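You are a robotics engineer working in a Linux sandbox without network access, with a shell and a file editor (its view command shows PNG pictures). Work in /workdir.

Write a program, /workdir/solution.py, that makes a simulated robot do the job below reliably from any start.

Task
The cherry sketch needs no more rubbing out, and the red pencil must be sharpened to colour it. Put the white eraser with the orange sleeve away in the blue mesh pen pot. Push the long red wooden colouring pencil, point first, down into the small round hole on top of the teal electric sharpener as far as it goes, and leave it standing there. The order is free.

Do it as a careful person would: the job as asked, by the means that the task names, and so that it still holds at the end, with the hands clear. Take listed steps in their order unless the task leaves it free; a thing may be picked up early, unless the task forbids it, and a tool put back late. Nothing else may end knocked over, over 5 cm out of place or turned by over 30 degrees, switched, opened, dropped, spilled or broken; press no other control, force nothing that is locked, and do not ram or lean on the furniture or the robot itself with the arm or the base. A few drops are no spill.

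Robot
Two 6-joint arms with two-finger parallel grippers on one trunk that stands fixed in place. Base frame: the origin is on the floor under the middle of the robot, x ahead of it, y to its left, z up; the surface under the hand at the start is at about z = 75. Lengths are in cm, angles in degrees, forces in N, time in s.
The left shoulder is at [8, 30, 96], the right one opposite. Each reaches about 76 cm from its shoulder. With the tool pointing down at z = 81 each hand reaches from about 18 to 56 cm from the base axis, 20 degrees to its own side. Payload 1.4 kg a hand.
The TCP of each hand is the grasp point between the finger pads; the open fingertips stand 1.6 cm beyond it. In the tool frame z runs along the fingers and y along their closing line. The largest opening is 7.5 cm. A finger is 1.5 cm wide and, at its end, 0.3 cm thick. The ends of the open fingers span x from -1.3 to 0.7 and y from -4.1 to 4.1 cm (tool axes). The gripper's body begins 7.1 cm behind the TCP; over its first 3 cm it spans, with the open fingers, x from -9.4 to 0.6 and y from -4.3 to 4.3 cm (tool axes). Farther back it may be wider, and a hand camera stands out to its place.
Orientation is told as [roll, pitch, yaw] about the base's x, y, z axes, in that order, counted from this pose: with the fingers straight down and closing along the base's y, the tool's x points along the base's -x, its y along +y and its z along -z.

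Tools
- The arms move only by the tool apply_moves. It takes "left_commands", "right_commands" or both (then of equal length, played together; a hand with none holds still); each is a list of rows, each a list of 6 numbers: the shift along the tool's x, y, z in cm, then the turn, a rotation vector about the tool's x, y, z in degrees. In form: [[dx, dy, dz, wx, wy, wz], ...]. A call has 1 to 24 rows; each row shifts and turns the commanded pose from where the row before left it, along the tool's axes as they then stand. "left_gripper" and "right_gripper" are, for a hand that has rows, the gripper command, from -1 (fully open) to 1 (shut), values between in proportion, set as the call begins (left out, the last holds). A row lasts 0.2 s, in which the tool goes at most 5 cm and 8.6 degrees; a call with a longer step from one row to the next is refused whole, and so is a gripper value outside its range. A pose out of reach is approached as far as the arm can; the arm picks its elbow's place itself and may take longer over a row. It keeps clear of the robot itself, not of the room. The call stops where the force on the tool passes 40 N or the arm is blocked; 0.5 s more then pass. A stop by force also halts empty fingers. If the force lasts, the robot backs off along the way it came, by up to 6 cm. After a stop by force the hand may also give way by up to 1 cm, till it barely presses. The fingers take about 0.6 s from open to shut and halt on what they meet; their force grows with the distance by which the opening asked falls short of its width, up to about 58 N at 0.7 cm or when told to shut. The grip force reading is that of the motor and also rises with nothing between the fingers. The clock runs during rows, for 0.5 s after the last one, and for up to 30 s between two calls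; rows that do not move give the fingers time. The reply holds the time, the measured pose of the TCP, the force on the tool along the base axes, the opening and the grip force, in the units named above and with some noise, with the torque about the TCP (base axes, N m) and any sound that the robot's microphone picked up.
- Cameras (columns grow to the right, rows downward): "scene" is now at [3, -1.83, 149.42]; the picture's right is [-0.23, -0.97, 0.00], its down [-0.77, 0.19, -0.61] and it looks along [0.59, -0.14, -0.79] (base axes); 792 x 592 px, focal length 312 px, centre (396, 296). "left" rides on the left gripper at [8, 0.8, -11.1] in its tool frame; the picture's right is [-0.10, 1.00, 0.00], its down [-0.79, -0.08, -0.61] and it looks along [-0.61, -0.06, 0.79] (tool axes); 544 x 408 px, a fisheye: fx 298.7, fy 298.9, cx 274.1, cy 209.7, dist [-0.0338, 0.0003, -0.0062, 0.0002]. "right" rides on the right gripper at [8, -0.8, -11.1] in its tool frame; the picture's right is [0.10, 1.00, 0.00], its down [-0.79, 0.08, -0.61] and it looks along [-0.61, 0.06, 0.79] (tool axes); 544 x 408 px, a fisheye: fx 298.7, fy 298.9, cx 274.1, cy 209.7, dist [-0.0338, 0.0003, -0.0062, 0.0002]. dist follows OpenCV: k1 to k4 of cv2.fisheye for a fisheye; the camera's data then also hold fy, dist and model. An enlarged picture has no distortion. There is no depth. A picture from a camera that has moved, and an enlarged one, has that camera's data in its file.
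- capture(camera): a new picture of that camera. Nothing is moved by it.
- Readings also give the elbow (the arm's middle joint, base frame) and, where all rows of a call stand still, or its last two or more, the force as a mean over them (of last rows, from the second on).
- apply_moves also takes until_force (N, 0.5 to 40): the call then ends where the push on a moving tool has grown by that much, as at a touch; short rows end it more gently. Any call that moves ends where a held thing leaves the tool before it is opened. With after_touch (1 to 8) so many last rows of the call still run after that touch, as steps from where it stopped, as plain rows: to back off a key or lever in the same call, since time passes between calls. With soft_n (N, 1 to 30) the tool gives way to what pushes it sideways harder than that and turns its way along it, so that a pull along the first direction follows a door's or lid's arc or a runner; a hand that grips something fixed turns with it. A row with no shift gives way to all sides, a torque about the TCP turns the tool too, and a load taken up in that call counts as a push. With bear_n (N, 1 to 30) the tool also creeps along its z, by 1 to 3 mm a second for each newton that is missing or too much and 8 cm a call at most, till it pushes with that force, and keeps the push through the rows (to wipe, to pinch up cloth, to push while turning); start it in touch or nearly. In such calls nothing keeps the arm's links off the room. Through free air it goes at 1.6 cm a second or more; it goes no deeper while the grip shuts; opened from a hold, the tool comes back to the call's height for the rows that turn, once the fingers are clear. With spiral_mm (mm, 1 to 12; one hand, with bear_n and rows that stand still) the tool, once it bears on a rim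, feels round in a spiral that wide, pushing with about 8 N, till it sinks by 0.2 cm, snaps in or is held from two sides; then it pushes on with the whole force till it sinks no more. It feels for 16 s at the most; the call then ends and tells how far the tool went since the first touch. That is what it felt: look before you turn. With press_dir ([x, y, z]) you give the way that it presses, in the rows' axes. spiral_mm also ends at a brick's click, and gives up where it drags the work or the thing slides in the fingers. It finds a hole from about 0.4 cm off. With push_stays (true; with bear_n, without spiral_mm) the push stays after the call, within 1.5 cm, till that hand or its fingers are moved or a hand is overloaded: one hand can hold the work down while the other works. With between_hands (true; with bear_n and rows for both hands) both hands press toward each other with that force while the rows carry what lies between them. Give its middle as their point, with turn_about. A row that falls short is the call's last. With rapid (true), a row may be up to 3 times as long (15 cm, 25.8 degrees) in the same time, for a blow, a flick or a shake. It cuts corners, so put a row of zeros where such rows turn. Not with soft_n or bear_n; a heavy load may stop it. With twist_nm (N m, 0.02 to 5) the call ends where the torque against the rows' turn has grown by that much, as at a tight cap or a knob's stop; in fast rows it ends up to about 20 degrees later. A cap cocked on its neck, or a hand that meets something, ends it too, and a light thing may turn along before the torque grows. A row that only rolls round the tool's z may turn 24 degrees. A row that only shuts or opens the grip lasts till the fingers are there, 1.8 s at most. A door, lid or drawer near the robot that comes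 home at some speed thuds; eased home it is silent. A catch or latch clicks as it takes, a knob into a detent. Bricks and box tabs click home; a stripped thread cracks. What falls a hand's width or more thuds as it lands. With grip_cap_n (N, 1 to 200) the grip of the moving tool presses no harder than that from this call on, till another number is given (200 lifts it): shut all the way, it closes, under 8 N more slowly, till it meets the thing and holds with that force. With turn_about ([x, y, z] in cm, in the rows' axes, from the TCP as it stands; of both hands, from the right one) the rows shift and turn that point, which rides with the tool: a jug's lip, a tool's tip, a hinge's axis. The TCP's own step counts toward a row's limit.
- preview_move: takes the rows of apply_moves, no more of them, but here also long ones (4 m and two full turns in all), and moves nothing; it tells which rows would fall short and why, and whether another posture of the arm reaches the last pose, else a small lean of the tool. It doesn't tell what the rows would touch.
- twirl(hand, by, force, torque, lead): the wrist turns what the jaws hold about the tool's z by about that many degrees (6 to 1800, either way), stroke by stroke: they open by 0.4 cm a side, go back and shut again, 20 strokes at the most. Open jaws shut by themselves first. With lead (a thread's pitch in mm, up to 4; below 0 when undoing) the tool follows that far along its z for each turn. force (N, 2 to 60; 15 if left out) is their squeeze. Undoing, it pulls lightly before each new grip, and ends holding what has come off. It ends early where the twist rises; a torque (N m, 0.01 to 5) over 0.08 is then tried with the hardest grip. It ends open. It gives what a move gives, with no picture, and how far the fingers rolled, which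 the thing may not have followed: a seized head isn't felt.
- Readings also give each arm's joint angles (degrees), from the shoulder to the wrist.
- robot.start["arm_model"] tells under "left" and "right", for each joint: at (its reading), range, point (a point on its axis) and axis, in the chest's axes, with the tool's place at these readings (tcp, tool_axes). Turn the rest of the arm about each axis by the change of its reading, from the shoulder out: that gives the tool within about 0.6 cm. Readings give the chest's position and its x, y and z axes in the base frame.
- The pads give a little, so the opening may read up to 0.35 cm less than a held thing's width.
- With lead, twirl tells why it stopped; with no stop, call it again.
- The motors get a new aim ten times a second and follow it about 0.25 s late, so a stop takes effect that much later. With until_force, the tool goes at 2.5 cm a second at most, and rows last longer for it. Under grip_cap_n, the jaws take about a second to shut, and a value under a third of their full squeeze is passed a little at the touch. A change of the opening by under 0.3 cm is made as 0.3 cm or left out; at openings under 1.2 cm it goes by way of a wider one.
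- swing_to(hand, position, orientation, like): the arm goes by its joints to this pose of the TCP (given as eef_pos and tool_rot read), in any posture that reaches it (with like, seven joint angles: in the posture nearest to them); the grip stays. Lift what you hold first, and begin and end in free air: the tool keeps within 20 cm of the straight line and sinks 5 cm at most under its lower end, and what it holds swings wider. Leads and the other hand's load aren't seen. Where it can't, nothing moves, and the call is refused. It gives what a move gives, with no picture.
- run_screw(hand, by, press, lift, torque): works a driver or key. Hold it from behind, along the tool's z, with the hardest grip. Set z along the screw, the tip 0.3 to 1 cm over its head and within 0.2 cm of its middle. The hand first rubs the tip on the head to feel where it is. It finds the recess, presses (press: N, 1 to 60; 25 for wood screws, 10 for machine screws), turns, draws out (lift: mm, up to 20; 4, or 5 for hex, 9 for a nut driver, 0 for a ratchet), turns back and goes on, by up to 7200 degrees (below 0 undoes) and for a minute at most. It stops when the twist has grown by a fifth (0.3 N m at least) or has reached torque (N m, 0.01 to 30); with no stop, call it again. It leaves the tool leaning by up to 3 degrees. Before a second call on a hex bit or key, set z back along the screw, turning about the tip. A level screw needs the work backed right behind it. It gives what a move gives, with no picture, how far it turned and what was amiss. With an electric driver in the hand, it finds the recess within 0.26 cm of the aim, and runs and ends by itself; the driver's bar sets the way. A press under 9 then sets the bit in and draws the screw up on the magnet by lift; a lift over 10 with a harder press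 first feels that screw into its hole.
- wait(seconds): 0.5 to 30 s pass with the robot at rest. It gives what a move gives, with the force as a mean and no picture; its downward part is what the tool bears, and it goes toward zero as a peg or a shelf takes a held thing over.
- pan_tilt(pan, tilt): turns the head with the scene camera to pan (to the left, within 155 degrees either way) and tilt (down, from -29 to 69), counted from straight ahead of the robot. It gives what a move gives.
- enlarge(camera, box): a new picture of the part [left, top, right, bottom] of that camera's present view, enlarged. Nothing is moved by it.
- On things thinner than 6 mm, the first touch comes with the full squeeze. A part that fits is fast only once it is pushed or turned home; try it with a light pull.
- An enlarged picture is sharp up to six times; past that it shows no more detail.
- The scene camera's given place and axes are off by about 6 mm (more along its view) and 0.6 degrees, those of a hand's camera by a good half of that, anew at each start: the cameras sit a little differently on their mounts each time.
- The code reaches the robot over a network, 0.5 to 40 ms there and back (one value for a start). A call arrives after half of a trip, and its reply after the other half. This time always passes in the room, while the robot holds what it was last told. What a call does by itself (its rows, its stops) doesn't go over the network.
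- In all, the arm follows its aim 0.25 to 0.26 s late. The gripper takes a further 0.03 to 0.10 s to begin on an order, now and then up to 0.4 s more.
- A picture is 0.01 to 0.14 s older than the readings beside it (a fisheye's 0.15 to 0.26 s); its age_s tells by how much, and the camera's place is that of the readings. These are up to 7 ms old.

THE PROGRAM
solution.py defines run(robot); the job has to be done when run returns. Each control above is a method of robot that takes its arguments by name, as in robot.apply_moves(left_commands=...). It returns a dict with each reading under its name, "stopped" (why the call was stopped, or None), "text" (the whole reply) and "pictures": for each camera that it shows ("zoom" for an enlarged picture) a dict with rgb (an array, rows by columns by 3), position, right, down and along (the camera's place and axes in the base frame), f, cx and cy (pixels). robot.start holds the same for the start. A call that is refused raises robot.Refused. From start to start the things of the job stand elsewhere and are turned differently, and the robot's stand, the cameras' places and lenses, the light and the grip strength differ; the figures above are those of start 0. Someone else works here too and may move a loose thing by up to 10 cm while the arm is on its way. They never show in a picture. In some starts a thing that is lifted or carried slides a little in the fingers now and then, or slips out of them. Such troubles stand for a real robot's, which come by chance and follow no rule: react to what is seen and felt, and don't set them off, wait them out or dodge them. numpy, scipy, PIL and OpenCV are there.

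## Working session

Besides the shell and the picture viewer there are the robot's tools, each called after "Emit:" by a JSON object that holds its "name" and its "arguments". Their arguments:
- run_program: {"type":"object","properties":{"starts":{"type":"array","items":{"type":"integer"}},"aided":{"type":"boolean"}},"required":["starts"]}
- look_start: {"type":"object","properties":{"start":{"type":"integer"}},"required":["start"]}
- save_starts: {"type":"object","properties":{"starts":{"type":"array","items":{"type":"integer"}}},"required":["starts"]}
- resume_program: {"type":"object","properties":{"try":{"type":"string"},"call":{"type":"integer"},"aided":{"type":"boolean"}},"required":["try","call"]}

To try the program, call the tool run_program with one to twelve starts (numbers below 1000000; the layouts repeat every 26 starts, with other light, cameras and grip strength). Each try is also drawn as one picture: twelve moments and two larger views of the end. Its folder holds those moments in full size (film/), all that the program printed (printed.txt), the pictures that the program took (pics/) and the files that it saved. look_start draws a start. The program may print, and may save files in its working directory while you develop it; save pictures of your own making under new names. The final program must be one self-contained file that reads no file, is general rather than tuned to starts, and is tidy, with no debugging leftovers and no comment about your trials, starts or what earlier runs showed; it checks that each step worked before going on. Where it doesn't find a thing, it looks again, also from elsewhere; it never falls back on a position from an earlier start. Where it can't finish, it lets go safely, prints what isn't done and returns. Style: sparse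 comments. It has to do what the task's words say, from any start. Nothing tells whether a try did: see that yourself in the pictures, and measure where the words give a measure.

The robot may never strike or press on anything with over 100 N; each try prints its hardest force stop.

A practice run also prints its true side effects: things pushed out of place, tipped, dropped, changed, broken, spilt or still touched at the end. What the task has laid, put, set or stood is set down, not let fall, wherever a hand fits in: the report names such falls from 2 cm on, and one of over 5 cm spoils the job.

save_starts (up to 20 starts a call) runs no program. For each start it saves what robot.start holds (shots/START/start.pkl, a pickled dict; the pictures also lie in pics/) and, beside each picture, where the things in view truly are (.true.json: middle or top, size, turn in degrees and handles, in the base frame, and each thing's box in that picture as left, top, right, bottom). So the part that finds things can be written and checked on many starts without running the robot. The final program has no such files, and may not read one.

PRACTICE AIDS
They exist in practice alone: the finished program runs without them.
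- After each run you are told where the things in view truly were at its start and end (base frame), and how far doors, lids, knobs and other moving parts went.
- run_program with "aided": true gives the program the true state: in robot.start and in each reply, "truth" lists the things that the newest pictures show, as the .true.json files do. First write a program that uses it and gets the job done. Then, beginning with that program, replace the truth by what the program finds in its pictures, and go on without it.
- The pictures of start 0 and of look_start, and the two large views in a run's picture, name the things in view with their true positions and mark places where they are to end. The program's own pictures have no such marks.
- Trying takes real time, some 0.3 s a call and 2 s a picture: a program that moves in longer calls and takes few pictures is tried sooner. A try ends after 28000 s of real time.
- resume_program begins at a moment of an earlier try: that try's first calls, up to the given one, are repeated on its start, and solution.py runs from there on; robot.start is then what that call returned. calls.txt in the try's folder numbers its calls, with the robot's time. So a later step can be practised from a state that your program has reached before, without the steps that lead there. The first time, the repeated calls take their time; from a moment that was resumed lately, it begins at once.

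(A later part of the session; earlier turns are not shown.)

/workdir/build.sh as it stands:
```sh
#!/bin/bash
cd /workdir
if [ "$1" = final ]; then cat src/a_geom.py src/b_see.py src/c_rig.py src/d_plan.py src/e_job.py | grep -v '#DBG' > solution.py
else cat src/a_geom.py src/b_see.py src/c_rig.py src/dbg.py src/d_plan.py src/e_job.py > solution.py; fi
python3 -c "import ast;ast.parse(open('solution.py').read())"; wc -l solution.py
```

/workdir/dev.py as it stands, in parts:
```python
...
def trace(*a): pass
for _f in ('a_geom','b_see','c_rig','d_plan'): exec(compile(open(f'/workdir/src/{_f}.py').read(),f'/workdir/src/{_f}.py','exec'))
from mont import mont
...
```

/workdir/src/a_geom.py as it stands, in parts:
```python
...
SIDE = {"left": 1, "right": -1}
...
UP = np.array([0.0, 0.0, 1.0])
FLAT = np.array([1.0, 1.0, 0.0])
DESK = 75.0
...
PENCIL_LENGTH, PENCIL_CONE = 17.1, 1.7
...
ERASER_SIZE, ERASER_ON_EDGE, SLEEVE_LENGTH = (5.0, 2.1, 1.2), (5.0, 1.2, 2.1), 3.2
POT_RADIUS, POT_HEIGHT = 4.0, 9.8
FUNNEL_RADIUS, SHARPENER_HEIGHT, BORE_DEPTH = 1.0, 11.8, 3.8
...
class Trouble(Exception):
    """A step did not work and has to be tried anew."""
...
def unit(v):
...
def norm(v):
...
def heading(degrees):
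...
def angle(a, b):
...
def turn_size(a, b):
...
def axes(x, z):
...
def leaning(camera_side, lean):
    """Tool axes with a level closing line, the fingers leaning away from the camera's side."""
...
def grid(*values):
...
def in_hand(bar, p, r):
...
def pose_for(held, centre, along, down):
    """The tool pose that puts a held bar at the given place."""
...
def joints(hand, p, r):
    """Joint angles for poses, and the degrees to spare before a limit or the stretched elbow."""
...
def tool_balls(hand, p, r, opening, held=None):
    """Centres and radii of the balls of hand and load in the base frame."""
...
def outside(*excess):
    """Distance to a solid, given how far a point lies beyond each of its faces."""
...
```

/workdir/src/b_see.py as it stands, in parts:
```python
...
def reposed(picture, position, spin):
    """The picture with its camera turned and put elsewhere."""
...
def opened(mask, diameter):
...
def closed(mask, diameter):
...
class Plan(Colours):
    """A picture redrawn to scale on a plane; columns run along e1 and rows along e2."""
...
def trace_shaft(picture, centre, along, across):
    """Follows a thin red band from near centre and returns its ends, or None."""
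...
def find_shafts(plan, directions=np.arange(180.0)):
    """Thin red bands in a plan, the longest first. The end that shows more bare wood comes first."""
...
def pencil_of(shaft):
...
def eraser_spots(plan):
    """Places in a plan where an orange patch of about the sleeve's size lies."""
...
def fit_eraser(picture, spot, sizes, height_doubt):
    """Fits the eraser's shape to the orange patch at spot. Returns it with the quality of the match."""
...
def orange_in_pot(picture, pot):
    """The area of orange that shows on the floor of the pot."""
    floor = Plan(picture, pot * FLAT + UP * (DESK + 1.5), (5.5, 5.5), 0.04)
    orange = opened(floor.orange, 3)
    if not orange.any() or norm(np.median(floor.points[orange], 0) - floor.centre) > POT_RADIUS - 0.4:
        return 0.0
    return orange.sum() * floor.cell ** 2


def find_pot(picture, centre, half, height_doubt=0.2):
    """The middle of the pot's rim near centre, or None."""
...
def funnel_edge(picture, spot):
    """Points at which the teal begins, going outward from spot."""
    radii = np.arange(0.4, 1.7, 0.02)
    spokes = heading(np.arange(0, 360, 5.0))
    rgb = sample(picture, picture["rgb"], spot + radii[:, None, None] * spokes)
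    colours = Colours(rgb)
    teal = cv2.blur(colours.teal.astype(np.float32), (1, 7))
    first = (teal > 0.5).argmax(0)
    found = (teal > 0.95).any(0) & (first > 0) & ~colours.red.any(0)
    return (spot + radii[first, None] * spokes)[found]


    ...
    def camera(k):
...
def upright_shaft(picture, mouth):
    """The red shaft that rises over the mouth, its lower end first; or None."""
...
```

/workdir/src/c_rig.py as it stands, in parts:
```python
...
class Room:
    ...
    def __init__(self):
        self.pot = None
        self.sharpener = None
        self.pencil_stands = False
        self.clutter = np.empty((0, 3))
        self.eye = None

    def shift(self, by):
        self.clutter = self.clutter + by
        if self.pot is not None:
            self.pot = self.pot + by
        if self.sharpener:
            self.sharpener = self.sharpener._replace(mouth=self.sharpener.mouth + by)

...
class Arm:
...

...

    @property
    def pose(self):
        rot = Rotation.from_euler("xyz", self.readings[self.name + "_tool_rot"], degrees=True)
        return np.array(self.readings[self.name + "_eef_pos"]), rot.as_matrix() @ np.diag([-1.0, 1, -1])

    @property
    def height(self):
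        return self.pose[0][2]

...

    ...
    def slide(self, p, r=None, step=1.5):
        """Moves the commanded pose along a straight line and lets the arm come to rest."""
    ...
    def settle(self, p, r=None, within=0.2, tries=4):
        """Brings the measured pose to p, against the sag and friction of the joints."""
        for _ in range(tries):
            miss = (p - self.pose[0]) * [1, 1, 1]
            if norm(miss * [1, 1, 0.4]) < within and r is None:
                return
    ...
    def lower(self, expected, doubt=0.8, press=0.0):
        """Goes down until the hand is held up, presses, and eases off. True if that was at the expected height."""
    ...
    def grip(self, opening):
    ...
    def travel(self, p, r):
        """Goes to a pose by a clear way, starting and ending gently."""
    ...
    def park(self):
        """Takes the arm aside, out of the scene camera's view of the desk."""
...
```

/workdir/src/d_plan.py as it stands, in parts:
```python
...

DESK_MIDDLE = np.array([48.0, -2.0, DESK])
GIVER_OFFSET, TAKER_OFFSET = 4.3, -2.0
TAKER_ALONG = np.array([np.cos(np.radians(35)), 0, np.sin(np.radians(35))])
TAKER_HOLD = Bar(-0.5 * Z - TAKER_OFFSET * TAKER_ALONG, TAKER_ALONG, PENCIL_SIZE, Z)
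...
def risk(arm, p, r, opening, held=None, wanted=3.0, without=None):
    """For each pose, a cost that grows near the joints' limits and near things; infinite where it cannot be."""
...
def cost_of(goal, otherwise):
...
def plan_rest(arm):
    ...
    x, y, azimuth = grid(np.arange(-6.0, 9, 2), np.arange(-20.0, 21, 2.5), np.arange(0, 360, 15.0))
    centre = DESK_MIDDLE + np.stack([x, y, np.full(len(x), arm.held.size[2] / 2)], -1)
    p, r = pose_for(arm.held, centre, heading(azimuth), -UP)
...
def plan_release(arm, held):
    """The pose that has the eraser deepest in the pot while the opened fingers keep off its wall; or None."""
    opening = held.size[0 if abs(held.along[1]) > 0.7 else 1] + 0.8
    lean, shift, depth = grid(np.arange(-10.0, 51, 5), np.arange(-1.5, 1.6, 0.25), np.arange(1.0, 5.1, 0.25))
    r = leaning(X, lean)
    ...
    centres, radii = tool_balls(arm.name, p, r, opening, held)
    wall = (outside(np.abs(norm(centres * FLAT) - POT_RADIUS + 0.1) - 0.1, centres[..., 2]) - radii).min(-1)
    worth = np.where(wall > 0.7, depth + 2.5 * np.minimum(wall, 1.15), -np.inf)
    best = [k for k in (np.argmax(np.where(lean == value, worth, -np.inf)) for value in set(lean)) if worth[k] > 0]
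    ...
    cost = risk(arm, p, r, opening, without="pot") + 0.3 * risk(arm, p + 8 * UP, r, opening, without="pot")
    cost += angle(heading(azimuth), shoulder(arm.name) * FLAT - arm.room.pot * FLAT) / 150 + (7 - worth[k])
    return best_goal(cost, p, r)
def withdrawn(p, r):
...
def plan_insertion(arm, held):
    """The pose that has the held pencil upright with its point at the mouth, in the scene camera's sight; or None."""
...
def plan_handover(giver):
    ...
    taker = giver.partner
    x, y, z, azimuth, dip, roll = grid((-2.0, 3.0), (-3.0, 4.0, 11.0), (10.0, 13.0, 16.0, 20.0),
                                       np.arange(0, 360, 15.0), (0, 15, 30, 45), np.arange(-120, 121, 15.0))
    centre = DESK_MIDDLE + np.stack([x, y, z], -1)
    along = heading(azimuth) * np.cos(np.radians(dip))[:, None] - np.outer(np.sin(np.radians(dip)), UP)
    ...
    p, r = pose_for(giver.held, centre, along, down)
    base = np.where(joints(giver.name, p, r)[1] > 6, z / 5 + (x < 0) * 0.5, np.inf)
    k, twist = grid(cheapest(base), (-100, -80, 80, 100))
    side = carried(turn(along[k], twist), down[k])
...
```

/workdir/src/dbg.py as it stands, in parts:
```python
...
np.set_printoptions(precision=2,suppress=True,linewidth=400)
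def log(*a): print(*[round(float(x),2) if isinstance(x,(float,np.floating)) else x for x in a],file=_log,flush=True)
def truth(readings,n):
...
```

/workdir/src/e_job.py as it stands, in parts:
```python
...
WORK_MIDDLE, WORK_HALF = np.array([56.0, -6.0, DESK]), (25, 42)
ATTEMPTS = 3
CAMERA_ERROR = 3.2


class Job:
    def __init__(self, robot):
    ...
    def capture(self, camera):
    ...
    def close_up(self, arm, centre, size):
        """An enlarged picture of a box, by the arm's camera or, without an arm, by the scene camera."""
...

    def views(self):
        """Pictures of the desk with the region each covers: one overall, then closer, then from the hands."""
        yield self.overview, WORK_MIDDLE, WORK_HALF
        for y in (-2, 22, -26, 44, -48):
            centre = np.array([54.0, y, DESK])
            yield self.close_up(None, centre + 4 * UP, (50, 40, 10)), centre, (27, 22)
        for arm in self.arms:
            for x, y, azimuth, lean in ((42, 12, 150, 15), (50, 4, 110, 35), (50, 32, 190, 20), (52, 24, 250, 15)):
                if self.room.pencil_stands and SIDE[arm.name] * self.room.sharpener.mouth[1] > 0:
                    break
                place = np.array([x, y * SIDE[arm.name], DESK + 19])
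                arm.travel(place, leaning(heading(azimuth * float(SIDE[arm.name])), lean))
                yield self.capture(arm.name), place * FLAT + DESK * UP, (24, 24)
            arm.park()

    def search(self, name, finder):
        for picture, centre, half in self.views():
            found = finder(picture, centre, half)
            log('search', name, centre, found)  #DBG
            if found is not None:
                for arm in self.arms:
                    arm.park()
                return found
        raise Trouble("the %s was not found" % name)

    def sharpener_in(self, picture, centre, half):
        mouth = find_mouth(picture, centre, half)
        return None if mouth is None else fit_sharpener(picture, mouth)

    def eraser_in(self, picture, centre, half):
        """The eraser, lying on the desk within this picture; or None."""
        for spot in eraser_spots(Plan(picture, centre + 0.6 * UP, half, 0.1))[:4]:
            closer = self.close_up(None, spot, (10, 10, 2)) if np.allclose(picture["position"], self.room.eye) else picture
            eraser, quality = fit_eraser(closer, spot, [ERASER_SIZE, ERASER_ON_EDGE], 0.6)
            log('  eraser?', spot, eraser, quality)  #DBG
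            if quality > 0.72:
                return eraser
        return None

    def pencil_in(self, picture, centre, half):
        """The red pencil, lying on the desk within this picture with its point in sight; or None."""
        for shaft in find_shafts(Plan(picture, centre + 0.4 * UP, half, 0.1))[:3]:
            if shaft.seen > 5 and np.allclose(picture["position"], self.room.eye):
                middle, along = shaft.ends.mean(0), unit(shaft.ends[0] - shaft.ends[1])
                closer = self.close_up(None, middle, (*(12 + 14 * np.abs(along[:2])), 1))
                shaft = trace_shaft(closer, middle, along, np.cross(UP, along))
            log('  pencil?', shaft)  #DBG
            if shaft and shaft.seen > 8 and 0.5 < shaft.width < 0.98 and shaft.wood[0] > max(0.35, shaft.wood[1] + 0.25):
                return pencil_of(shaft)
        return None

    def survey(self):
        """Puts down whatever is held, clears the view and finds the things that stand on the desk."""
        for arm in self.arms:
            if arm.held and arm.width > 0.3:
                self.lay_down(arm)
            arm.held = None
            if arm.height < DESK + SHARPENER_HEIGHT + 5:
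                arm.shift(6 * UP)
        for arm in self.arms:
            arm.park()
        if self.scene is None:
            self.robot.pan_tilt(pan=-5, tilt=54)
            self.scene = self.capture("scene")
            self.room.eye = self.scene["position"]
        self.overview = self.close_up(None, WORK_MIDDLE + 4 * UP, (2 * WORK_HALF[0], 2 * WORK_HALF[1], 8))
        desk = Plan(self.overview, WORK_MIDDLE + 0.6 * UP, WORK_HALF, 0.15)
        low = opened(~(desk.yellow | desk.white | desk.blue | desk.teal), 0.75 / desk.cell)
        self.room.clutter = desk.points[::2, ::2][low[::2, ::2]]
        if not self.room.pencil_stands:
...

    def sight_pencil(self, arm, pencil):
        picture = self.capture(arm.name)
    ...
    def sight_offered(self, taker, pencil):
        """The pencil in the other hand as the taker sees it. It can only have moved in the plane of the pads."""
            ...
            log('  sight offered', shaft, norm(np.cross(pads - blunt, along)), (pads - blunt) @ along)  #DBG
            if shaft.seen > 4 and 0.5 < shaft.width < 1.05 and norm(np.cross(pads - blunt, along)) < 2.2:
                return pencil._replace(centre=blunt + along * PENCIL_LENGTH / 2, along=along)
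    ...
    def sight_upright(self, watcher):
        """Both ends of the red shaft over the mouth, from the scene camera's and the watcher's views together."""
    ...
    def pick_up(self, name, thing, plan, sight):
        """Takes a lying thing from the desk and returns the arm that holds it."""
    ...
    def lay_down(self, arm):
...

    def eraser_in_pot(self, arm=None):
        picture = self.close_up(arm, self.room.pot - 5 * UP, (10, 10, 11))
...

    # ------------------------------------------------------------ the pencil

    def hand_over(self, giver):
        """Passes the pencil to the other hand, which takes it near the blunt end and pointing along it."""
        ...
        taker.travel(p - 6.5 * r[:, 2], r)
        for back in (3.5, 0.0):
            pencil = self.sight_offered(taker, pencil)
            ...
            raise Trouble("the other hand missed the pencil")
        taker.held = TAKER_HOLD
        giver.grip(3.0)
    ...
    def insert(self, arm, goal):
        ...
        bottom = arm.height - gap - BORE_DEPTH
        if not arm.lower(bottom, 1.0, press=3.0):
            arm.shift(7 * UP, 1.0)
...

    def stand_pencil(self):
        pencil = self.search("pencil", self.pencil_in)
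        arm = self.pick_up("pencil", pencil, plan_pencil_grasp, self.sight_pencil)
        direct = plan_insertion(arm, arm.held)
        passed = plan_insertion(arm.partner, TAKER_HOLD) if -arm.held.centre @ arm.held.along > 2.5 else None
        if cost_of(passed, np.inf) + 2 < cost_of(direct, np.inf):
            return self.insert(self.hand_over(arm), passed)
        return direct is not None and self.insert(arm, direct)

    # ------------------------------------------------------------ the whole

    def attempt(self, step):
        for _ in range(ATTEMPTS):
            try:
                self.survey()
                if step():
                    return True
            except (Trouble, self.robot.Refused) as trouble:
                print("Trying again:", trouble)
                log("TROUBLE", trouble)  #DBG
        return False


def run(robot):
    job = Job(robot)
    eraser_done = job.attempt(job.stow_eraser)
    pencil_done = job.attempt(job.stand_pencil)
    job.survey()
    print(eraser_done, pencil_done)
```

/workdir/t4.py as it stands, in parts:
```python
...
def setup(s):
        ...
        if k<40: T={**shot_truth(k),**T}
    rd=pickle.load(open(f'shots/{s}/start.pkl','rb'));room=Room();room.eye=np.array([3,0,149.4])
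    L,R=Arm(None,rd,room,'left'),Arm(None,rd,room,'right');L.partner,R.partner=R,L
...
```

View /workdir/v/a.png

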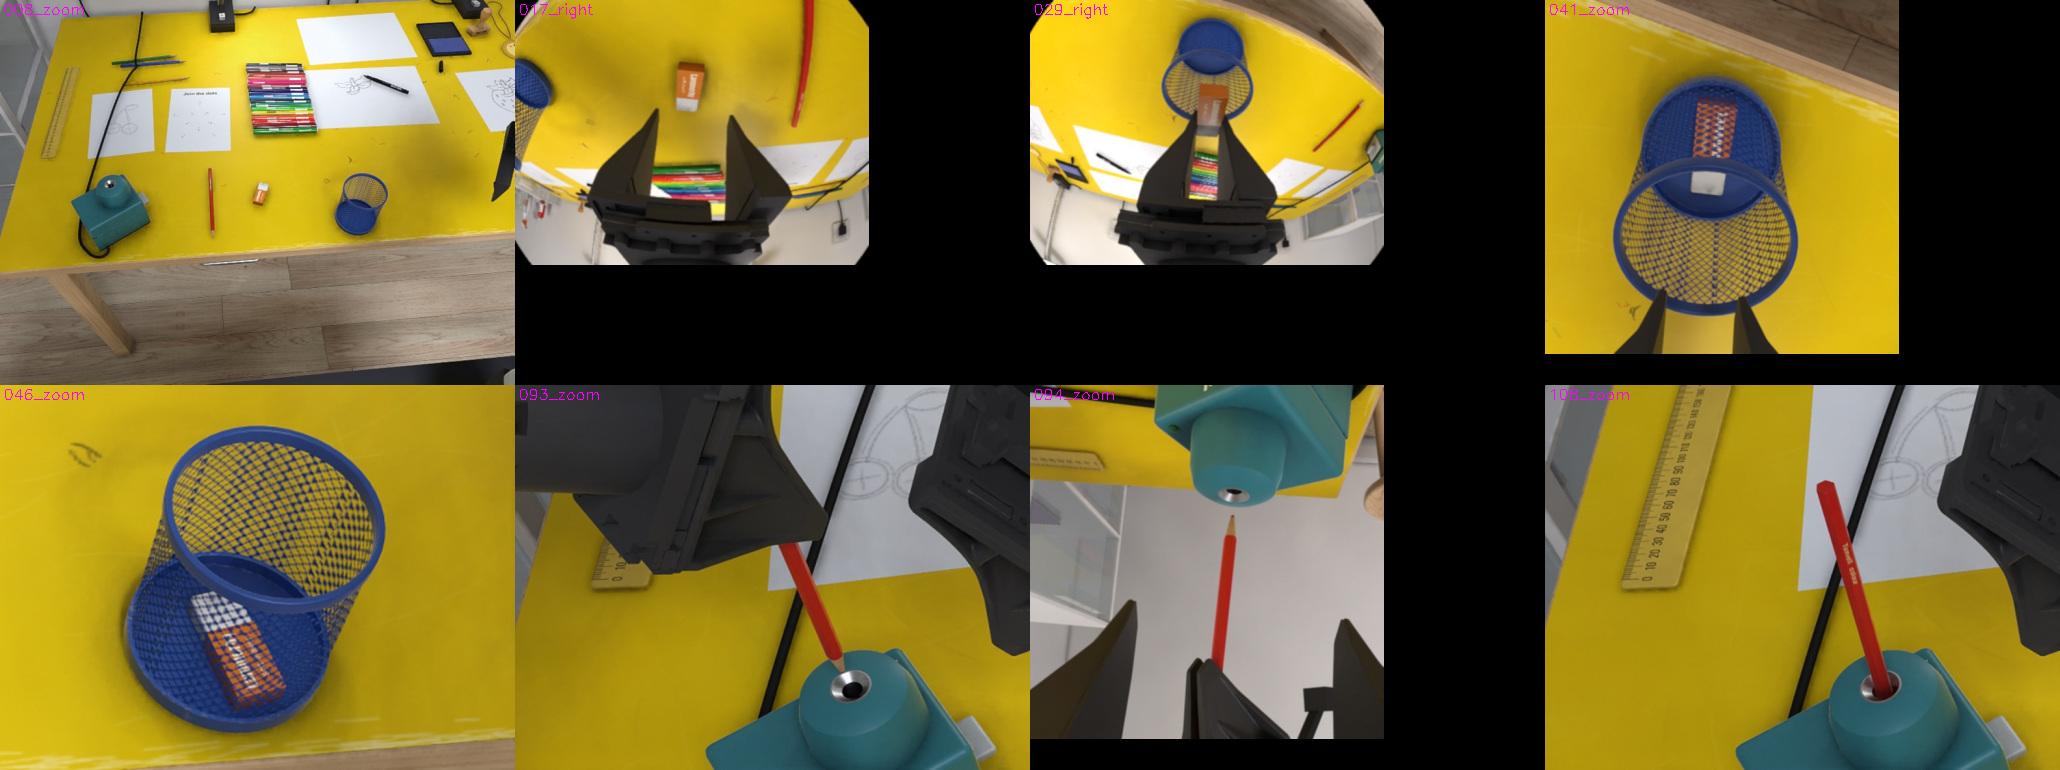

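```bash
cd /workdir && cat > rep.py <<'E'
def rep(f,*pairs):
    s=open('/workdir/src/'+f+'.py').read()
    for a,b in zip(pairs[::2],pairs[1::2]):
        assert s.count(a)==1,(f,s.count(a),a)
        s=s.replace(a,b)
    open('/workdir/src/'+f+'.py','w').write(s)
def between(f,a,b,new):
    s=open('/workdir/src/'+f+'.py').read();i=s.index(a);j=s.index(b,i) if b else len(s)
    open('/workdir/src/'+f+'.py','w').write(s[:i]+new+s[j:])
E
python3 - <<'E'
from rep import *
rep('a_geom',"POT_RADIUS, POT_HEIGHT = 4.0, 9.8","POT_RADIUS, POT_RIM, POT_HEIGHT = 4.0, 0.4, 9.8")
rep('b_see',"    orange = opened(floor.orange, 3)\n","    orange = opened(closed(floor.orange, 0.4 / floor.cell), 0.3 / floor.cell)\n",
"& ~colours.red.any(0)","& ~colours.red[radii > 0.85].any(0)")
rep('c_rig',"        self.eye = None\n","        self.eye = None\n        self.front = None\n",
"            miss = (p - self.pose[0]) * [1, 1, 1]\n","            miss = p - self.pose[0]\n",
'''    def shift(self, by):
        self.clutter''','''    @property
    def middle(self):
        """A place on the desk that both arms reach, away from its edge."""
        return np.array([np.clip(self.front + 11, 46, 52), -2.0, DESK])

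    def shift(self, by):
        self.clutter''')
rep('d_plan',"DESK_MIDDLE = np.array([48.0, -2.0, DESK])\n","",
"centre = DESK_MIDDLE + np.stack([x, y, np.full","centre = arm.room.middle + np.stack([x, y, np.full",
"centre = DESK_MIDDLE + np.stack([x, y, z], -1)","centre = giver.room.middle + np.stack([x, y, z], -1)",
"grid((-2.0, 3.0), (-3.0, 4.0, 11.0)","grid((-4.0, 0.0, 4.0), (-3.0, 4.0, 11.0)",
"    base = np.where(joints(giver.name, p, r)[1] > 6, z / 5 + (x < 0) * 0.5, np.inf)\n",
"    from_edge = centre[:, 0] - np.abs(along[:, 0]) * PENCIL_LENGTH / 2 - giver.room.front\n    base = np.where(joints(giver.name, p, r)[1] > 6, z / 5 + np.maximum(0, 10 - from_edge) / 3, np.inf)\n",
"wall = (outside(np.abs(norm(centres * FLAT) - POT_RADIUS + 0.1) - 0.1, centres[..., 2]) - radii).min(-1)\n    worth = np.where(wall > 0.7, depth + 2.5 * np.minimum(wall, 1.15), -np.inf)",
"beside = np.abs(norm(centres * FLAT) - POT_RADIUS + POT_RIM / 2) - POT_RIM / 2\n    wall = (outside(beside, centres[..., 2]) - radii).min(-1)\n    worth = np.where(wall > 0.5, depth + 4 * np.minimum(wall, 0.9), -np.inf)",
"np.arange(-1.5, 1.6, 0.25), np.arange(1.0, 5.1, 0.25))","np.arange(-2.5, 2.6, 0.2), np.arange(1.0, 5.1, 0.33))",
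"(7 - worth[k])","(7.5 - worth[k])")
between('e_job','    def views(self):','    def sharpener_in','''    def views(self):
        """Pictures of the desk with the region each covers: one overall, then closer, then from the hands."""
        yield self.overview, WORK_MIDDLE, WORK_HALF
        for y in (-2, 22, -26, 44, -48):
            centre = np.array([54.0, y, DESK])
            yield self.close_up(None, centre + 4 * UP, (50, 40, 10)), centre, (27, 22)
        for arm in self.arms:
            side = SIDE[arm.name]
            for x, y, azimuth, lean in ((44, 12, 150, 15), (52, 0, 110, 35), (52, 34, 190, 20), (54, 22, 250, 15)):
                p, r = np.array([x, y * side, DESK + 18]), leaning(heading(azimuth * side), lean)
                if risk(arm, p[None], r[None], arm.opening)[0] < 3:
                    arm.travel(p, r)
                    yield self.capture(arm.name), p * FLAT + DESK * UP, (24, 24)
            arm.park()

    def search(self, name, finder):
        for picture, centre, half in self.views():
            found = finder(picture, centre, half)
            log('search', name, centre, found)  #DBG
            if found is not None:
                for arm in self.arms:
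                    arm.park()
                return found
        raise Trouble("the %s was not found" % name)

    def closer(self, picture, centre, size):
        """A sharper picture of a box, by the camera that took this picture."""
        for arm in self.arms:
            if norm(picture["position"] - arm.pose[0]) < 20:
                return self.close_up(arm, centre, size)
        return self.close_up(None, centre, size)

''')
between('e_job','    def eraser_in(self','    def sight_pencil','''    def eraser_in(self, picture, centre, half):
        """The eraser, in the pot or on the desk; or None."""
        pot = self.room.pot
        if (np.abs(pot - centre)[:2] < np.array(half) - 6).all():
            closer = self.closer(picture, pot - 5 * UP, (11, 11, 11))
            seen = find_pot(closer, pot, (7, 7), 0.8)
            log('orange in pot', seen, seen is not None and orange_in_pot(closer, seen))  #DBG
            if seen is not None and orange_in_pot(closer, seen) > 1.0:
                return IN_POT
        for spot in eraser_spots(Plan(picture, centre + 0.6 * UP, half, 0.1))[:4]:
            eraser, quality = fit_eraser(self.closer(picture, spot, (10, 10, 2)), spot, [ERASER_SIZE, ERASER_ON_EDGE], 0.3)
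            log('  eraser?', spot, eraser, quality)  #DBG
            if quality > 0.75:
                return eraser
        return None

    def pencil_in(self, picture, centre, half):
        """The red pencil, lying on the desk with its point in sight; or None."""
        for shaft in find_shafts(Plan(picture, centre + 0.4 * UP, half, 0.1))[:3]:
            if shaft.seen > 5:
                middle, along = shaft.ends.mean(0), unit(shaft.ends[0] - shaft.ends[1])
                closer = self.closer(picture, middle, (*(12 + 14 * np.abs(along[:2])), 1))
                shaft = trace_shaft(closer, middle, along, np.cross(UP, along))
            log('  pencil?', shaft)  #DBG
            if shaft and shaft.seen > 8 and 0.5 < shaft.width < 0.98 and shaft.wood[0] > max(0.35, shaft.wood[1] + 0.25):
                return pencil_of(shaft)
        return None

    def clear_view(self):
        """Puts down whatever is held and takes both arms aside."""
        for arm in sorted(self.arms, key=lambda a: a.held is not None):
            if arm.held and arm.width > 0.3:
                self.lay_down(arm)
            arm.held = None
            if arm.height < DESK + SHARPENER_HEIGHT + 4:
                arm.shift(6 * UP)
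            arm.park()

    def survey(self):
        """Finds the desk's edge and what stands and lies on it."""
        if self.scene is None:
            self.robot.pan_tilt(pan=-5, tilt=54)
            self.scene = self.capture("scene")
            self.room.eye = self.scene["position"]
        self.overview = self.close_up(None, WORK_MIDDLE + 4 * UP, (2 * WORK_HALF[0], 2 * WORK_HALF[1], 8))
        desk = Plan(self.overview, WORK_MIDDLE + 0.6 * UP, WORK_HALF, 0.15)
        low = opened(~(desk.yellow | desk.white | desk.blue | desk.teal), 0.75 / desk.cell)
        self.room.clutter = desk.points[::2, ::2][low[::2, ::2]]
        self.room.front = desk.points[0, np.argmax(desk.yellow.mean(0) > 0.4), 0]
        log('front', self.room.front)  #DBG
        self.room.sharpener = self.search("sharpener", self.sharpener_in)
        self.room.pot = self.search("pen pot", find_pot)

    def sight_eraser(self, arm, eraser):
        picture = self.capture(arm.name)
        for spot in eraser_spots(Plan(picture, eraser.centre, (6.5, 6.5), 0.08))[:2]:
            seen, quality = fit_eraser(picture, spot, [eraser.size], 0.25)
            log('  sight eraser', seen, quality)  #DBG
            if quality > 0.65:
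                return seen._replace(centre=seen.centre * FLAT + UP * (DESK + seen.size[2] / 2))
        raise Trouble("the eraser is no longer where it was")

    def sight_held_eraser(self, arm, picture):
        """How the eraser sits in the fingers, fitted as if hand and eraser were back on the desk."""
        held, (p, r) = arm.held, arm.pose
        centre = UP * (DESK + held.size[2] / 2)
        p0, r0 = pose_for(held, centre, X, -UP)
        picture = reposed(picture, p0 + r0 @ r.T @ (picture["position"] - p), r0 @ r.T)
        for spot in eraser_spots(Plan(picture, centre, (5, 2.5), 0.08))[:1]:
            seen, quality = fit_eraser(picture, spot, [held.size], 0.35)
            log('  held eraser', in_hand(seen, p0, r0).centre, held.centre, seen.along, quality)  #DBG
            if quality > 0.6 and seen.along[0] > 0.9:
                return held._replace(centre=in_hand(seen, p0, r0).centre * [1, 0, 1])
        return held

''')
rep('e_job',"CAMERA_ERROR = 3.2\n","CAMERA_ERROR = 3.2\nIN_POT = \"in the pot\"\nSTANDING_LENGTH = PENCIL_LENGTH - BORE_DEPTH\n","along)) < 2.2:","along)) < 3.0:")
between('e_job','    def eraser_in_pot(','    # ------------------------------------------------------------ the pencil','''    def hover_over_pot(self, arm):
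        """Centres the held eraser over the pot by the hand's camera. Returns the pose in which to let go."""
        for look in range(5):
            goal = plan_release(arm, arm.held)
            if goal is None:
                raise Trouble("the eraser cannot go into the pot as it is held")
            if look and norm((goal.position - arm.pose[0]) * FLAT) < 1.0 and turn_size(goal.axes, arm.aim[1]) < 12:
                return goal
            centres, radii = tool_balls(arm.name, goal.position, goal.axes, arm.width, arm.held)
            above = goal.position + UP * (self.room.pot[2] + 2.0 - (centres[:, 2] - radii).min())
            arm.travel(above, goal.axes)
            arm.settle(above, within=0.4)
            picture = self.capture(arm.name)
            arm.held = self.sight_held_eraser(arm, picture)
            pot = find_pot(picture, self.room.pot, (12, 12), 0.8)
            log('pot', self.room.pot, pot, goal.cost, goal.position, angle(goal.axes[:, 2], -UP))  #DBG
            if pot is None:
                raise Trouble("the pen pot is no longer where it was")
            self.room.pot = pot
        raise Trouble("the hand did not come to rest over the pen pot")

    def stow_eraser(self):
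        """One go at the eraser. True once it is seen lying in the pot."""
        eraser = self.search("eraser", self.eraser_in)
        if eraser is IN_POT:
            return True
        arm = self.pick_up("eraser", eraser, plan_eraser_grasp, self.sight_eraser)
        goal = self.hover_over_pot(arm)
        arm.slide(arm.aim[0] + (goal.position - arm.pose[0]) * FLAT - UP, goal.axes)
        lag = arm.lag
        while arm.height > goal.position[2] + 0.3:
            drift = (goal.position - arm.pose[0]) * FLAT
            arm.shift(0.7 * drift - UP * min(1.0, arm.height - goal.position[2]), 0.7)
            if arm.lag > lag + 2.2:
                arm.shift(8 * UP, 1.0)
                raise Trouble("the hand met the pen pot")
        arm.grip(arm.width + 1.0)
        arm.shift(UP * (self.room.pot[2] + 7 - arm.height), 1.0)
        return False

''')
between('e_job','        for back in (3.5, 0.0):','        taker.held = TAKER_HOLD','''        try:
            self.take_offered(taker, pencil, side)
        except Trouble:
            taker.grip(4.5)
            taker.shift(-6 * taker.aim[1][:, 2], 1.0)
            raise
''')
rep('e_job','    def hand_over(self, giver):','''    def take_offered(self, taker, pencil, side):
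        for back in (3.5, 0.0):
            pencil = self.sight_offered(taker, pencil)
            if not 2.0 < (taker.partner.pose[0] - pencil.centre) @ pencil.along < 8.0:
                raise Trouble("the pencil has slid too far in the fingers")
            p, r = pose_for(TAKER_HOLD, pencil.centre, pencil.along, side)
            if joints(taker.name, p, r)[1] < 0 or turn_size(r, taker.aim[1]) > 30:
                raise Trouble("the pencil has turned too far in the fingers")
            taker.slide(taker.aim[0] + p - back * r[:, 2] - taker.pose[0], r, 1.0)
            taker.settle(p - back * r[:, 2], within=0.25, tries=3)
        taker.grip(0)
        if not 0.3 < taker.width < 1.05:
            raise Trouble("the other hand missed the pencil")

    def hand_over(self, giver):''')
between('e_job','        if not arm.lower(bottom, 1.0, press=3.0):','    def stand_pencil','''        if not arm.lower(bottom, 1.0, press=2.2):
            arm.shift(7 * UP, 1.0)
            raise Trouble("the pencil did not go into the hole")
        self.room.pencil_stands = True
        for pushes_left in (2, 1, 0):
            p, r = arm.aim
            arm.grip(5.0)
            arm.slide(withdrawn(p, r), step=1.0)
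            arm.park()
            (_, top), _ = self.sight_upright(watcher)
            proud = norm(top - mouth) - STANDING_LENGTH
            log('stands', top - mouth, proud)  #DBG
            if proud < 0.6:
                return
            if pushes_left:
                arm.travel(withdrawn(p, r), r)
                arm.slide(p, step=1.0)
                arm.grip(0)
                arm.lower(arm.height - proud, press=3.5)
        raise Trouble("the pencil does not go all the way in")

    def pencil_stands(self):
        """Whether the scene camera shows the pencil standing in the mouth, about as high as it should."""
        mouth = self.room.sharpener.mouth
        shaft = upright_shaft(self.close_up(None, mouth + 6 * UP, (7, 7, 18)), mouth)
        log('scene stands', shaft and shaft.ends - mouth)  #DBG
        return bool(shaft) and norm(shaft.ends[0] - mouth) < 1.8 and abs(norm(shaft.ends[1] - mouth) - STANDING_LENGTH) < 2.5

''')
between('e_job','    def stand_pencil',None,'''    def stand_pencil(self):
        """One go at the pencil. True once it is seen standing in the sharpener."""
        self.room.pencil_stands = self.pencil_stands()
        if self.room.pencil_stands:
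            return True
        arm = self.pick_up("pencil", self.search("pencil", self.pencil_in), plan_pencil_grasp, self.sight_pencil)
        direct = plan_insertion(arm, arm.held)
        passed = plan_insertion(arm.partner, TAKER_HOLD) if -arm.held.centre @ arm.held.along > 2.5 else None
        if cost_of(passed, np.inf) + 2 < cost_of(direct, np.inf):
            self.insert(self.hand_over(arm), passed)
        elif direct:
            self.insert(arm, direct)
        return False

    # ------------------------------------------------------------ the whole

    def attempt(self, step):
        for _ in range(ATTEMPTS):
            try:
                self.clear_view()
                self.survey()
                if step():
                    return True
            except (Trouble, self.robot.Refused) as trouble:
                print("Trying again:", trouble)
                log("TROUBLE", trouble)  #DBG
        return False


def run(robot):
    job = Job(robot)
    eraser_done = job.attempt(job.stow_eraser)
    pencil_done = job.attempt(job.stand_pencil)
    job.clear_view()
    print(eraser_done, pencil_done)
''')
rep('e_job','ATTEMPTS = 3','ATTEMPTS = 6')
s=open('src/dbg.py').read()
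s=s.replace("def log(*a): print(*[round(float(x),2) if isinstance(x,(float,np.floating)) else x for x in a],file=_log,flush=True)","""def _f(x):
    if isinstance(x,(float,np.floating)): return '%.2f'%x
    if isinstance(x,np.ndarray): return '['+' '.join('%.2f'%v for v in x.ravel())+']'
    if isinstance(x,Bar): return _f(x.centre)+'@%.0f'%np.degrees(np.arctan2(x.along[1],x.along[0]))+(' edge' if x.size[2]>2 else '')
    if isinstance(x,tuple): return '('+' '.join(_f(v) for v in x)+')'
    return str(x)
def log(*a): print(*[_f(x) for x in a],file=_log,flush=True)""")
open('src/dbg.py','w').write(s)
E
sed -i 's/room.eye=np.array(\[3,0,149.4\])/room.eye=np.array([3,0,149.4]);room.front=38/' t4.py; ./build.sh; python3 t4.py | cut -c1-175 | awk 'NR==5||NR==8||NR==20||NR==22||NR==14||NR==17||NR==4'
```

```text
1432 solution.py
3 E r 2.0 [lean 20 cam 179] op 5.5 rel [lean 20 cam 180] d 3.6 0.7s | P l 5.4 [lean 45 cam 180] op 3.6 0.1s H [53. -5. 91.] 120 0 ic 0.5 I -60 W [lean 43 cam -88] 1.0s
4 E r 3.2 [lean 5 cam -43] op 5.5 rel [lean 25 cam -160] d 2.7 0.9s | P r 2.9 [lean 30 cam 180] op 3.6 0.1s H [53.  2. 85.] -150 30 ic 0.0 I -50 W [lean 51 cam -104] 1.3s
7 E r 1.7 [lean 25 cam -171] op 5.5 rel [lean 20 cam -170] d 3.6 1.1s | P r 2.4 [lean 10 cam 180] op 3.6 0.2s H [53. -5. 85.] -120 15 ic 0.4 I -40 W [lean 51 cam -80] 1.9s
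13 E r 8.9 [lean 47 cam 159] op 5.5 rel [lean 30 cam 170] d 2.3 1.0s | P r 2.4 [lean 20 cam 180] op 3.6 0.2s H [53. -5. 85.] -105 30 ic 0.1 I -40 W [lean 51 cam -88] 1.8s
16 E r 9.3 [lean 33 cam -128] op 5.5 rel [lean 35 cam -160] d 2.3 1.2s | P r 2.9 [lean 30 cam 180] op 3.6 0.1s H [49.  2. 85.] -90 30 ic 0.0 I -50 W [lean 51 cam -104] 1.8s
19 E r 1.3 [lean 10 cam 173] op 5.5 rel [lean 20 cam 180] d 3.6 1.0s | P r 2.0 [lean 10 cam 180] op 3.6 0.1s H [53. -5. 85.] -120 30 ic 0.0 I -60 W [lean 51 cam -96] 1.4s
21 E r 2.9 [lean 35 cam 150] op 5.5 rel [lean 20 cam -170] d 3.6 0.9s | P r 3.1 [lean 35 cam 180] op 3.6 0.1s H [53. -5. 88.] -90 30 ic 0.0 I -60 W [lean 51 cam -104] 1.4s
```

Emit:
{"name": "run_program", "arguments": {"starts": [41,42,43,44,45,46], "aided": true}}

```text
start 41: the program ran to its end; ended at 298 s after 174 calls; force stops 0; side effects: none; picture: runs/008_start41/film.png
truly, at the start (base frame, cm): eraser middle [51.5, -0.1, 75.6], turned -128.0 degrees; pen pot middle [48.1, -27.8, 79.9], turned -82.0 degrees; blunt colouring pencil middle [53.4, 8.0, 75.4], turned -90.0 degrees; sharpener's mouth top [59.0, 28.2, 83.0], turned -22.0 degrees; electric pencil sharpener middle [59.7, 29.9, 80.9], turned -22.0 degrees; shavings tray middle [58.5, 27.0, 77.7], turned -22.0 degrees; felt pen cap middle [71.1, -15.1, 75.6], turned -3.0 degrees; wine felt pen cap middle [72.5, -15.3, 75.6], turned 87.0 degrees; felt pen cap middle [73.9, -15.2, 75.6], turned -3.0 degrees; felt pen cap middle [75.2, -15.1, 75.6], turned -3.0 degrees; felt pen middle [71.4, -9.4, 75.6], turned -3.0 degrees; pencil sketch of cherries middle [78.5, 28.5, 75.0], its own corners [[67.5, 35.1, 75.0], [68.5, 20.4, 75.0], [89.5, 21.9, 75.0], [88.5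, 36.6, 75.0]], 100% lying open; wine felt pen middle [72.8, -9.5, 75.6], turned 87.0 degrees; felt pen cap middle [76.8, -15.3, 75.6], turned -3.0 degrees; left table drawer middle [63.7, 5.0, 65.5], slid to 0.0 (shut 0.0, open 32.0); felt pen middle [74.2, -9.4, 75.6], turned -3.0 degrees
truly, at the end (base frame, cm): eraser middle [51.5, -0.1, 75.6], turned -128.0 degrees; pen pot middle [48.1, -27.8, 79.9], turned -82.0 degrees; blunt colouring pencil middle [59.3, 27.7, 91.6], turned 79.0 degrees; sharpener's mouth top [59.1, 28.2, 83.0], turned -22.0 degrees; electric pencil sharpener middle [59.7, 29.9, 80.9], turned -22.0 degrees; shavings tray middle [58.6, 27.0, 77.7], turned -22.0 degrees; right table drawer middle [63.7, -65.0, 65.5], slid to 0.0 (shut 0.0, open 32.0)
truly, parts that move: left table drawer slides from 0 (shut) to 320 (open) mm: 0 at the start, 0 to 0 on the way, 0 at the end; right table drawer slides from 0 (shut) to 320 (open) mm: 0 at the start, 0 to 0 on the way, 0 at the end
Trying again: the eraser is no longer where it was
Trying again: the eraser is no longer where it was
Trying again: the eraser is no longer where it was
Trying again: the eraser is no longer where it was
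Trying again: the eraser is no longer where it was
Trying again: the eraser is no longer where it was
Trying again: the pencil did not go into the hole
False True

start 42: the program ran to its end; ended at 218 s after 134 calls; force stops 0; side effects: none; picture: runs/008_start42/film.png
truly, at the start (base frame, cm): eraser middle [57.8, -0.8, 75.6], turned -136.0 degrees; pen pot middle [61.4, -10.0, 79.9], turned -17.0 degrees; blunt colouring pencil middle [53.4, 8.0, 75.4], turned -90.0 degrees; sharpener's mouth top [52.7, 27.3, 83.0], turned 167.0 degrees; electric pencil sharpener middle [52.3, 25.6, 80.9], turned 167.0 degrees; shavings tray middle [53.0, 28.6, 77.7], turned 167.0 degrees; felt pen cap middle [71.1, -15.1, 75.6], turned -3.0 degrees; wine felt pen cap middle [72.5, -15.3, 75.6], turned 87.0 degrees; felt pen cap middle [73.9, -15.2, 75.6], turned -3.0 degrees; felt pen cap middle [75.2, -15.1, 75.6], turned -3.0 degrees; felt pen middle [71.4, -9.4, 75.6], turned -3.0 degrees; pencil sketch of cherries middle [78.5, 28.5, 75.0], its own corners [[67.5, 35.1, 75.0], [68.5, 20.4, 75.0], [89.5, 21.9, 75.0], [88.5, 36.6, 75.0]], 100% lying open; wine felt pen middle [72.8, -9.5, 75.6], turned 87.0 degrees; felt pen cap middle [76.8, -15.3, 75.6], turned -3.0 degrees; left table drawer middle [63.7, 5.0, 65.5], slid to 0.0 (shut 0.0, open 32.0); felt pen middle [74.2, -9.4, 75.6], turned -3.0 degrees
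truly, at the end (base frame, cm): eraser middle [57.8, -0.6, 75.6], turned -138.0 degrees; pen pot middle [61.4, -10.0, 79.9], turned -17.0 degrees; blunt colouring pencil middle [52.9, 26.8, 91.6], turned -111.0 degrees; sharpener's mouth top [52.7, 27.3, 83.0], turned 167.0 degrees; electric pencil sharpener middle [52.3, 25.6, 80.9], turned 167.0 degrees; right table drawer middle [63.7, -65.0, 65.5], slid to 0.0 (shut 0.0, open 32.0)
truly, parts that move: left table drawer slides from 0 (shut) to 320 (open) mm: 0 at the start, 0 to 0 on the way, 0 at the end; right table drawer slides from 0 (shut) to 320 (open) mm: 0 at the start, 0 to 0 on the way, 0 at the end
Trying again: the fingers missed the eraser
Trying again: the eraser is no longer where it was
Trying again: the eraser is no longer where it was
Trying again: the eraser is no longer where it was
Trying again: the eraser is no longer where it was
Trying again: the eraser is no longer where it was
False True

start 43: the program ran to its end; ended at 201 s after 119 calls; force stops 0; side effects: none; picture: runs/008_start43/film.png
truly, at the start (base frame, cm): eraser middle [65.4, -9.1, 75.6], turned 92.0 degrees; pen pot middle [53.7, -21.7, 79.9], turned 128.0 degrees; blunt colouring pencil middle [53.4, -2.0, 75.4], turned -90.0 degrees; sharpener's mouth top [56.5, 18.1, 83.0], turned -173.0 degrees; shavings tray middle [56.3, 19.4, 77.7], turned -173.0 degrees; electric pencil sharpener middle [56.7, 16.3, 80.9], turned -173.0 degrees; felt pen cap middle [71.1, -25.1, 75.6], turned -3.0 degrees; wine felt pen cap middle [72.5, -25.3, 75.6], turned 87.0 degrees; felt pen middle [71.4, -19.4, 75.6], turned -3.0 degrees; felt pen cap middle [73.9, -25.2, 75.6], turned -3.0 degrees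; wine felt pen middle [72.8, -19.5, 75.6], turned 87.0 degrees; felt pen cap middle [75.2, -25.1, 75.6], turned -3.0 degrees; felt pen middle [74.2, -19.4, 75.6], turned -3.0 degrees; felt pen cap middle [76.8, -25.3, 75.6], turned -3.0 degrees; felt pen middle [75.6, -19.4, 75.6], turned -3.0 degrees; lime felt pen cap middle [78.1, -25.4, 75.6], turned -4.0 degrees
truly, at the end (base frame, cm): eraser middle [65.4, -9.1, 75.6], turned 92.0 degrees; pen pot middle [53.7, -21.7, 79.9], turned 128.0 degrees; blunt colouring pencil middle [56.3, 17.6, 91.6], turned -61.0 degrees; sharpener's mouth top [56.5, 18.1, 83.0], turned -173.0 degrees; electric pencil sharpener middle [56.7, 16.3, 80.9], turned -173.0 degrees
truly, parts that move: left table drawer slides from 0 (shut) to 320 (open) mm: 0 at the start, 0 to 0 on the way, 0 at the end
Trying again: the eraser is no longer where it was
Trying again: the eraser has been moved
Trying again: the right arm was stopped: stopped in row 20 (right hand): the arm was blocked; the commanded pose is now the measured one
Trying again: the eraser has been moved
Trying again: the eraser has been moved
Trying again: the eraser is no longer where it was
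False True

start 44: the program ran to its end; ended at 203 s after 142 calls; force stops 0; side effects: none; picture: runs/008_start44/film.png
truly, at the start (base frame, cm): eraser middle [51.4, -9.1, 75.6], turned -57.0 degrees; pen pot middle [50.9, -22.2, 79.9], turned -122.0 degrees; blunt colouring pencil middle [48.4, 3.0, 75.4], turned -90.0 degrees; sharpener's mouth top [49.7, 13.2, 83.0], turned 52.0 degrees; electric pencil sharpener middle [48.3, 14.3, 80.9], turned 52.0 degrees; shavings tray middle [50.8, 12.4, 77.7], turned 52.0 degrees; felt pen cap middle [66.1, -20.1, 75.6], turned -3.0 degrees; wine felt pen cap middle [67.5, -20.3, 75.6], turned 87.0 degrees; felt pen cap middle [68.9, -20.2, 75.6], turned -3.0 degrees; felt pen middle [66.4, -14.4, 75.6], turned -3.0 degrees; felt pen cap middle [70.2, -20.1, 75.6], turned -3.0 degrees; wine felt pen middle [67.8, -14.5, 75.6], turned 87.0 degrees; felt pen cap middle [71.8, -20.3, 75.6], turned -3.0 degrees; felt pen middle [69.2, -14.4, 75.6], turned -3.0 degrees; lime felt pen cap middle [73.1, -20.4, 75.6], turned -4.0 degrees; pencil sketch of cherries middle [73.5, 23.5, 75.0], its own corners [[62.5, 30.1, 75.0], [63.5, 15.4, 75.0], [84.5, 16.9, 75.0], [83.5, 31.6, 75.0]], 100% lying open
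truly, at the end (base frame, cm): eraser middle [50.7, -22.1, 76.0], turned -150.0 degrees; pen pot middle [50.9, -22.2, 79.9], turned -122.0 degrees; blunt colouring pencil middle [48.4, 3.0, 75.4], turned -90.0 degrees; sharpener's mouth top [49.7, 13.2, 83.0], turned 52.0 degrees; electric pencil sharpener middle [48.3, 14.3, 80.9], turned 52.0 degrees; felt pen cap middle [66.1, -20.1, 75.6], turned -3.0 degrees; wine felt pen cap middle [67.5, -20.3, 75.6], turned 87.0 degrees; right table drawer middle [58.7, -70.0, 65.5], slid to 0.0 (shut 0.0, open 32.0); felt pen cap middle [68.9, -20.2, 75.6], turned -3.0 degrees; begun strawberry drawing middle [77.1, -37.6, 75.0], its own corners [[67.0, -22.5, 75.0], [66.3, -52.1, 75.0], [87.2, -52.7, 75.0], [88.0, -23.0, 75.0]], 100% lying open
truly, parts that move: right table drawer slides from 0 (shut) to 320 (open) mm: 0 at the start, 0 to 0 on the way, 0 at the end; left table drawer slides from 0 (shut) to 320 (open) mm: 0 at the start, 0 to 0 on the way, 0 at the end
Trying again: the fingers came down on something
Trying again: the fingers came down on something
Trying again: the fingers came down on something
Trying again: the fingers came down on something
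Trying again: the fingers came down on something
Trying again: the fingers came down on something
True False

start 45: the program ran to its end; ended at 149 s after 103 calls; force stops 0; side effects: none; picture: runs/008_start45/film.png
truly, at the start (base frame, cm): eraser middle [47.8, -11.3, 75.6], turned 173.0 degrees; pen pot middle [52.5, -31.3, 79.9], turned 11.0 degrees; blunt colouring pencil middle [48.4, -2.0, 75.4], turned -90.0 degrees; sharpener's mouth top [53.9, 17.1, 83.0], turned 1.0 degrees; electric pencil sharpener middle [53.9, 18.9, 80.9], turned 1.0 degrees; shavings tray middle [54.0, 15.8, 77.7], turned 1.0 degrees; felt pen cap middle [66.1, -25.1, 75.6], turned -3.0 degrees; wine felt pen cap middle [67.5, -25.3, 75.6], turned 87.0 degrees; felt pen middle [66.4, -19.4, 75.6], turned -3.0 degrees; felt pen cap middle [68.9, -25.2, 75.6], turned -3.0 degrees; wine felt pen middle [67.8, -19.5, 75.6], turned 87.0 degrees; felt pen cap middle [70.2, -25.1, 75.6], turned -3.0 degrees; felt pen middle [69.2, -19.4, 75.6], turned -3.0 degrees; felt pen cap middle [71.8, -25.3, 75.6], turned -3.0 degrees; felt pen middle [70.6, -19.4, 75.6], turned -3.0 degrees; lime felt pen cap middle [73.1, -25.4, 75.6], turned -4.0 degrees
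truly, at the end (base frame, cm): eraser middle [59.5, -36.8, 76.0], turned 169.0 degrees; pen pot middle [58.9, -36.8, 79.9], turned 9.0 degrees; blunt colouring pencil middle [54.2, 17.0, 91.7], turned -62.0 degrees; sharpener's mouth top [53.9, 17.1, 83.0], turned 1.0 degrees; electric pencil sharpener middle [53.9, 18.9, 80.9], turned 1.0 degrees; shavings tray middle [54.0, 15.8, 77.7], turned 1.0 degrees; pencil shaving middle [55.8, 16.8, 76.4], turned 141.0 degrees; felt pen cap middle [66.1, -25.1, 75.6], turned -3.0 degrees; wine felt pen cap middle [67.5, -25.3, 75.6], turned 87.0 degrees; felt pen cap middle [68.9, -25.2, 75.6], turned -3.0 degrees; felt pen cap middle [70.2, -25.1, 75.6], turned -3.0 degrees
truly, parts that move: left table drawer slides from 0 (shut) to 320 (open) mm: 0 at the start, 0 to 0 on the way, 0 at the end
True True

start 46: the program ran to its end; ended at 476 s after 270 calls; force stops 0; side effects: none; picture: runs/008_start46/film.png
truly, at the start (base frame, cm): eraser middle [62.9, -13.5, 75.6], turned 136.0 degrees; pen pot middle [50.1, -32.4, 79.9], turned -150.0 degrees; blunt colouring pencil middle [53.4, 3.0, 75.4], turned -90.0 degrees; sharpener's mouth top [56.8, 15.3, 83.0], turned -121.0 degrees; shavings tray middle [55.6, 16.0, 77.7], turned -121.0 degrees; electric pencil sharpener middle [58.3, 14.4, 80.9], turned -121.0 degrees; felt pen cap middle [71.1, -20.1, 75.6], turned -3.0 degrees; wine felt pen cap middle [72.5, -20.3, 75.6], turned 87.0 degrees; felt pen cap middle [73.9, -20.2, 75.6], turned -3.0 degrees; felt pen middle [71.4, -14.4, 75.6], turned -3.0 degrees; felt pen cap middle [75.2, -20.1, 75.6], turned -3.0 degrees; wine felt pen middle [72.8, -14.5, 75.6], turned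 87.0 degrees; felt pen cap middle [76.8, -20.3, 75.6], turned -3.0 degrees; felt pen middle [74.2, -14.4, 75.6], turned -3.0 degrees; lime felt pen cap middle [78.1, -20.4, 75.6], turned -4.0 degrees; felt pen middle [75.6, -14.4, 75.6], turned -3.0 degrees
truly, at the end (base frame, cm): eraser middle [62.9, -13.5, 75.6], turned 136.0 degrees; pen pot middle [46.3, -38.5, 79.9], turned -142.0 degrees; blunt colouring pencil middle [52.0, -2.2, 75.4], turned 92.0 degrees; sharpener's mouth top [56.8, 15.3, 83.0], turned -121.0 degrees; shavings tray middle [55.6, 16.0, 77.7], turned -121.0 degrees; electric pencil sharpener middle [58.3, 14.4, 80.9], turned -121.0 degrees
truly, parts that move: left table drawer slides from 0 (shut) to 320 (open) mm: 0 at the start, 0 to 0 on the way, 0 at the end
Trying again: the eraser is no longer where it was
Trying again: the eraser is no longer where it was
Trying again: the eraser is no longer where it was
Trying again: the eraser is no longer where it was
Trying again: the eraser is no longer where it was
Trying again: the eraser is no longer where it was
Trying again: the fingers missed the pencil
Trying again: the pencil does not show in the other hand
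Trying again: the pencil does not show in the other hand
Trying again: the pencil does not show in the other hand
Trying again: the pencil does not show in the other hand
Trying again: the pencil does not show in the other hand
False False
```

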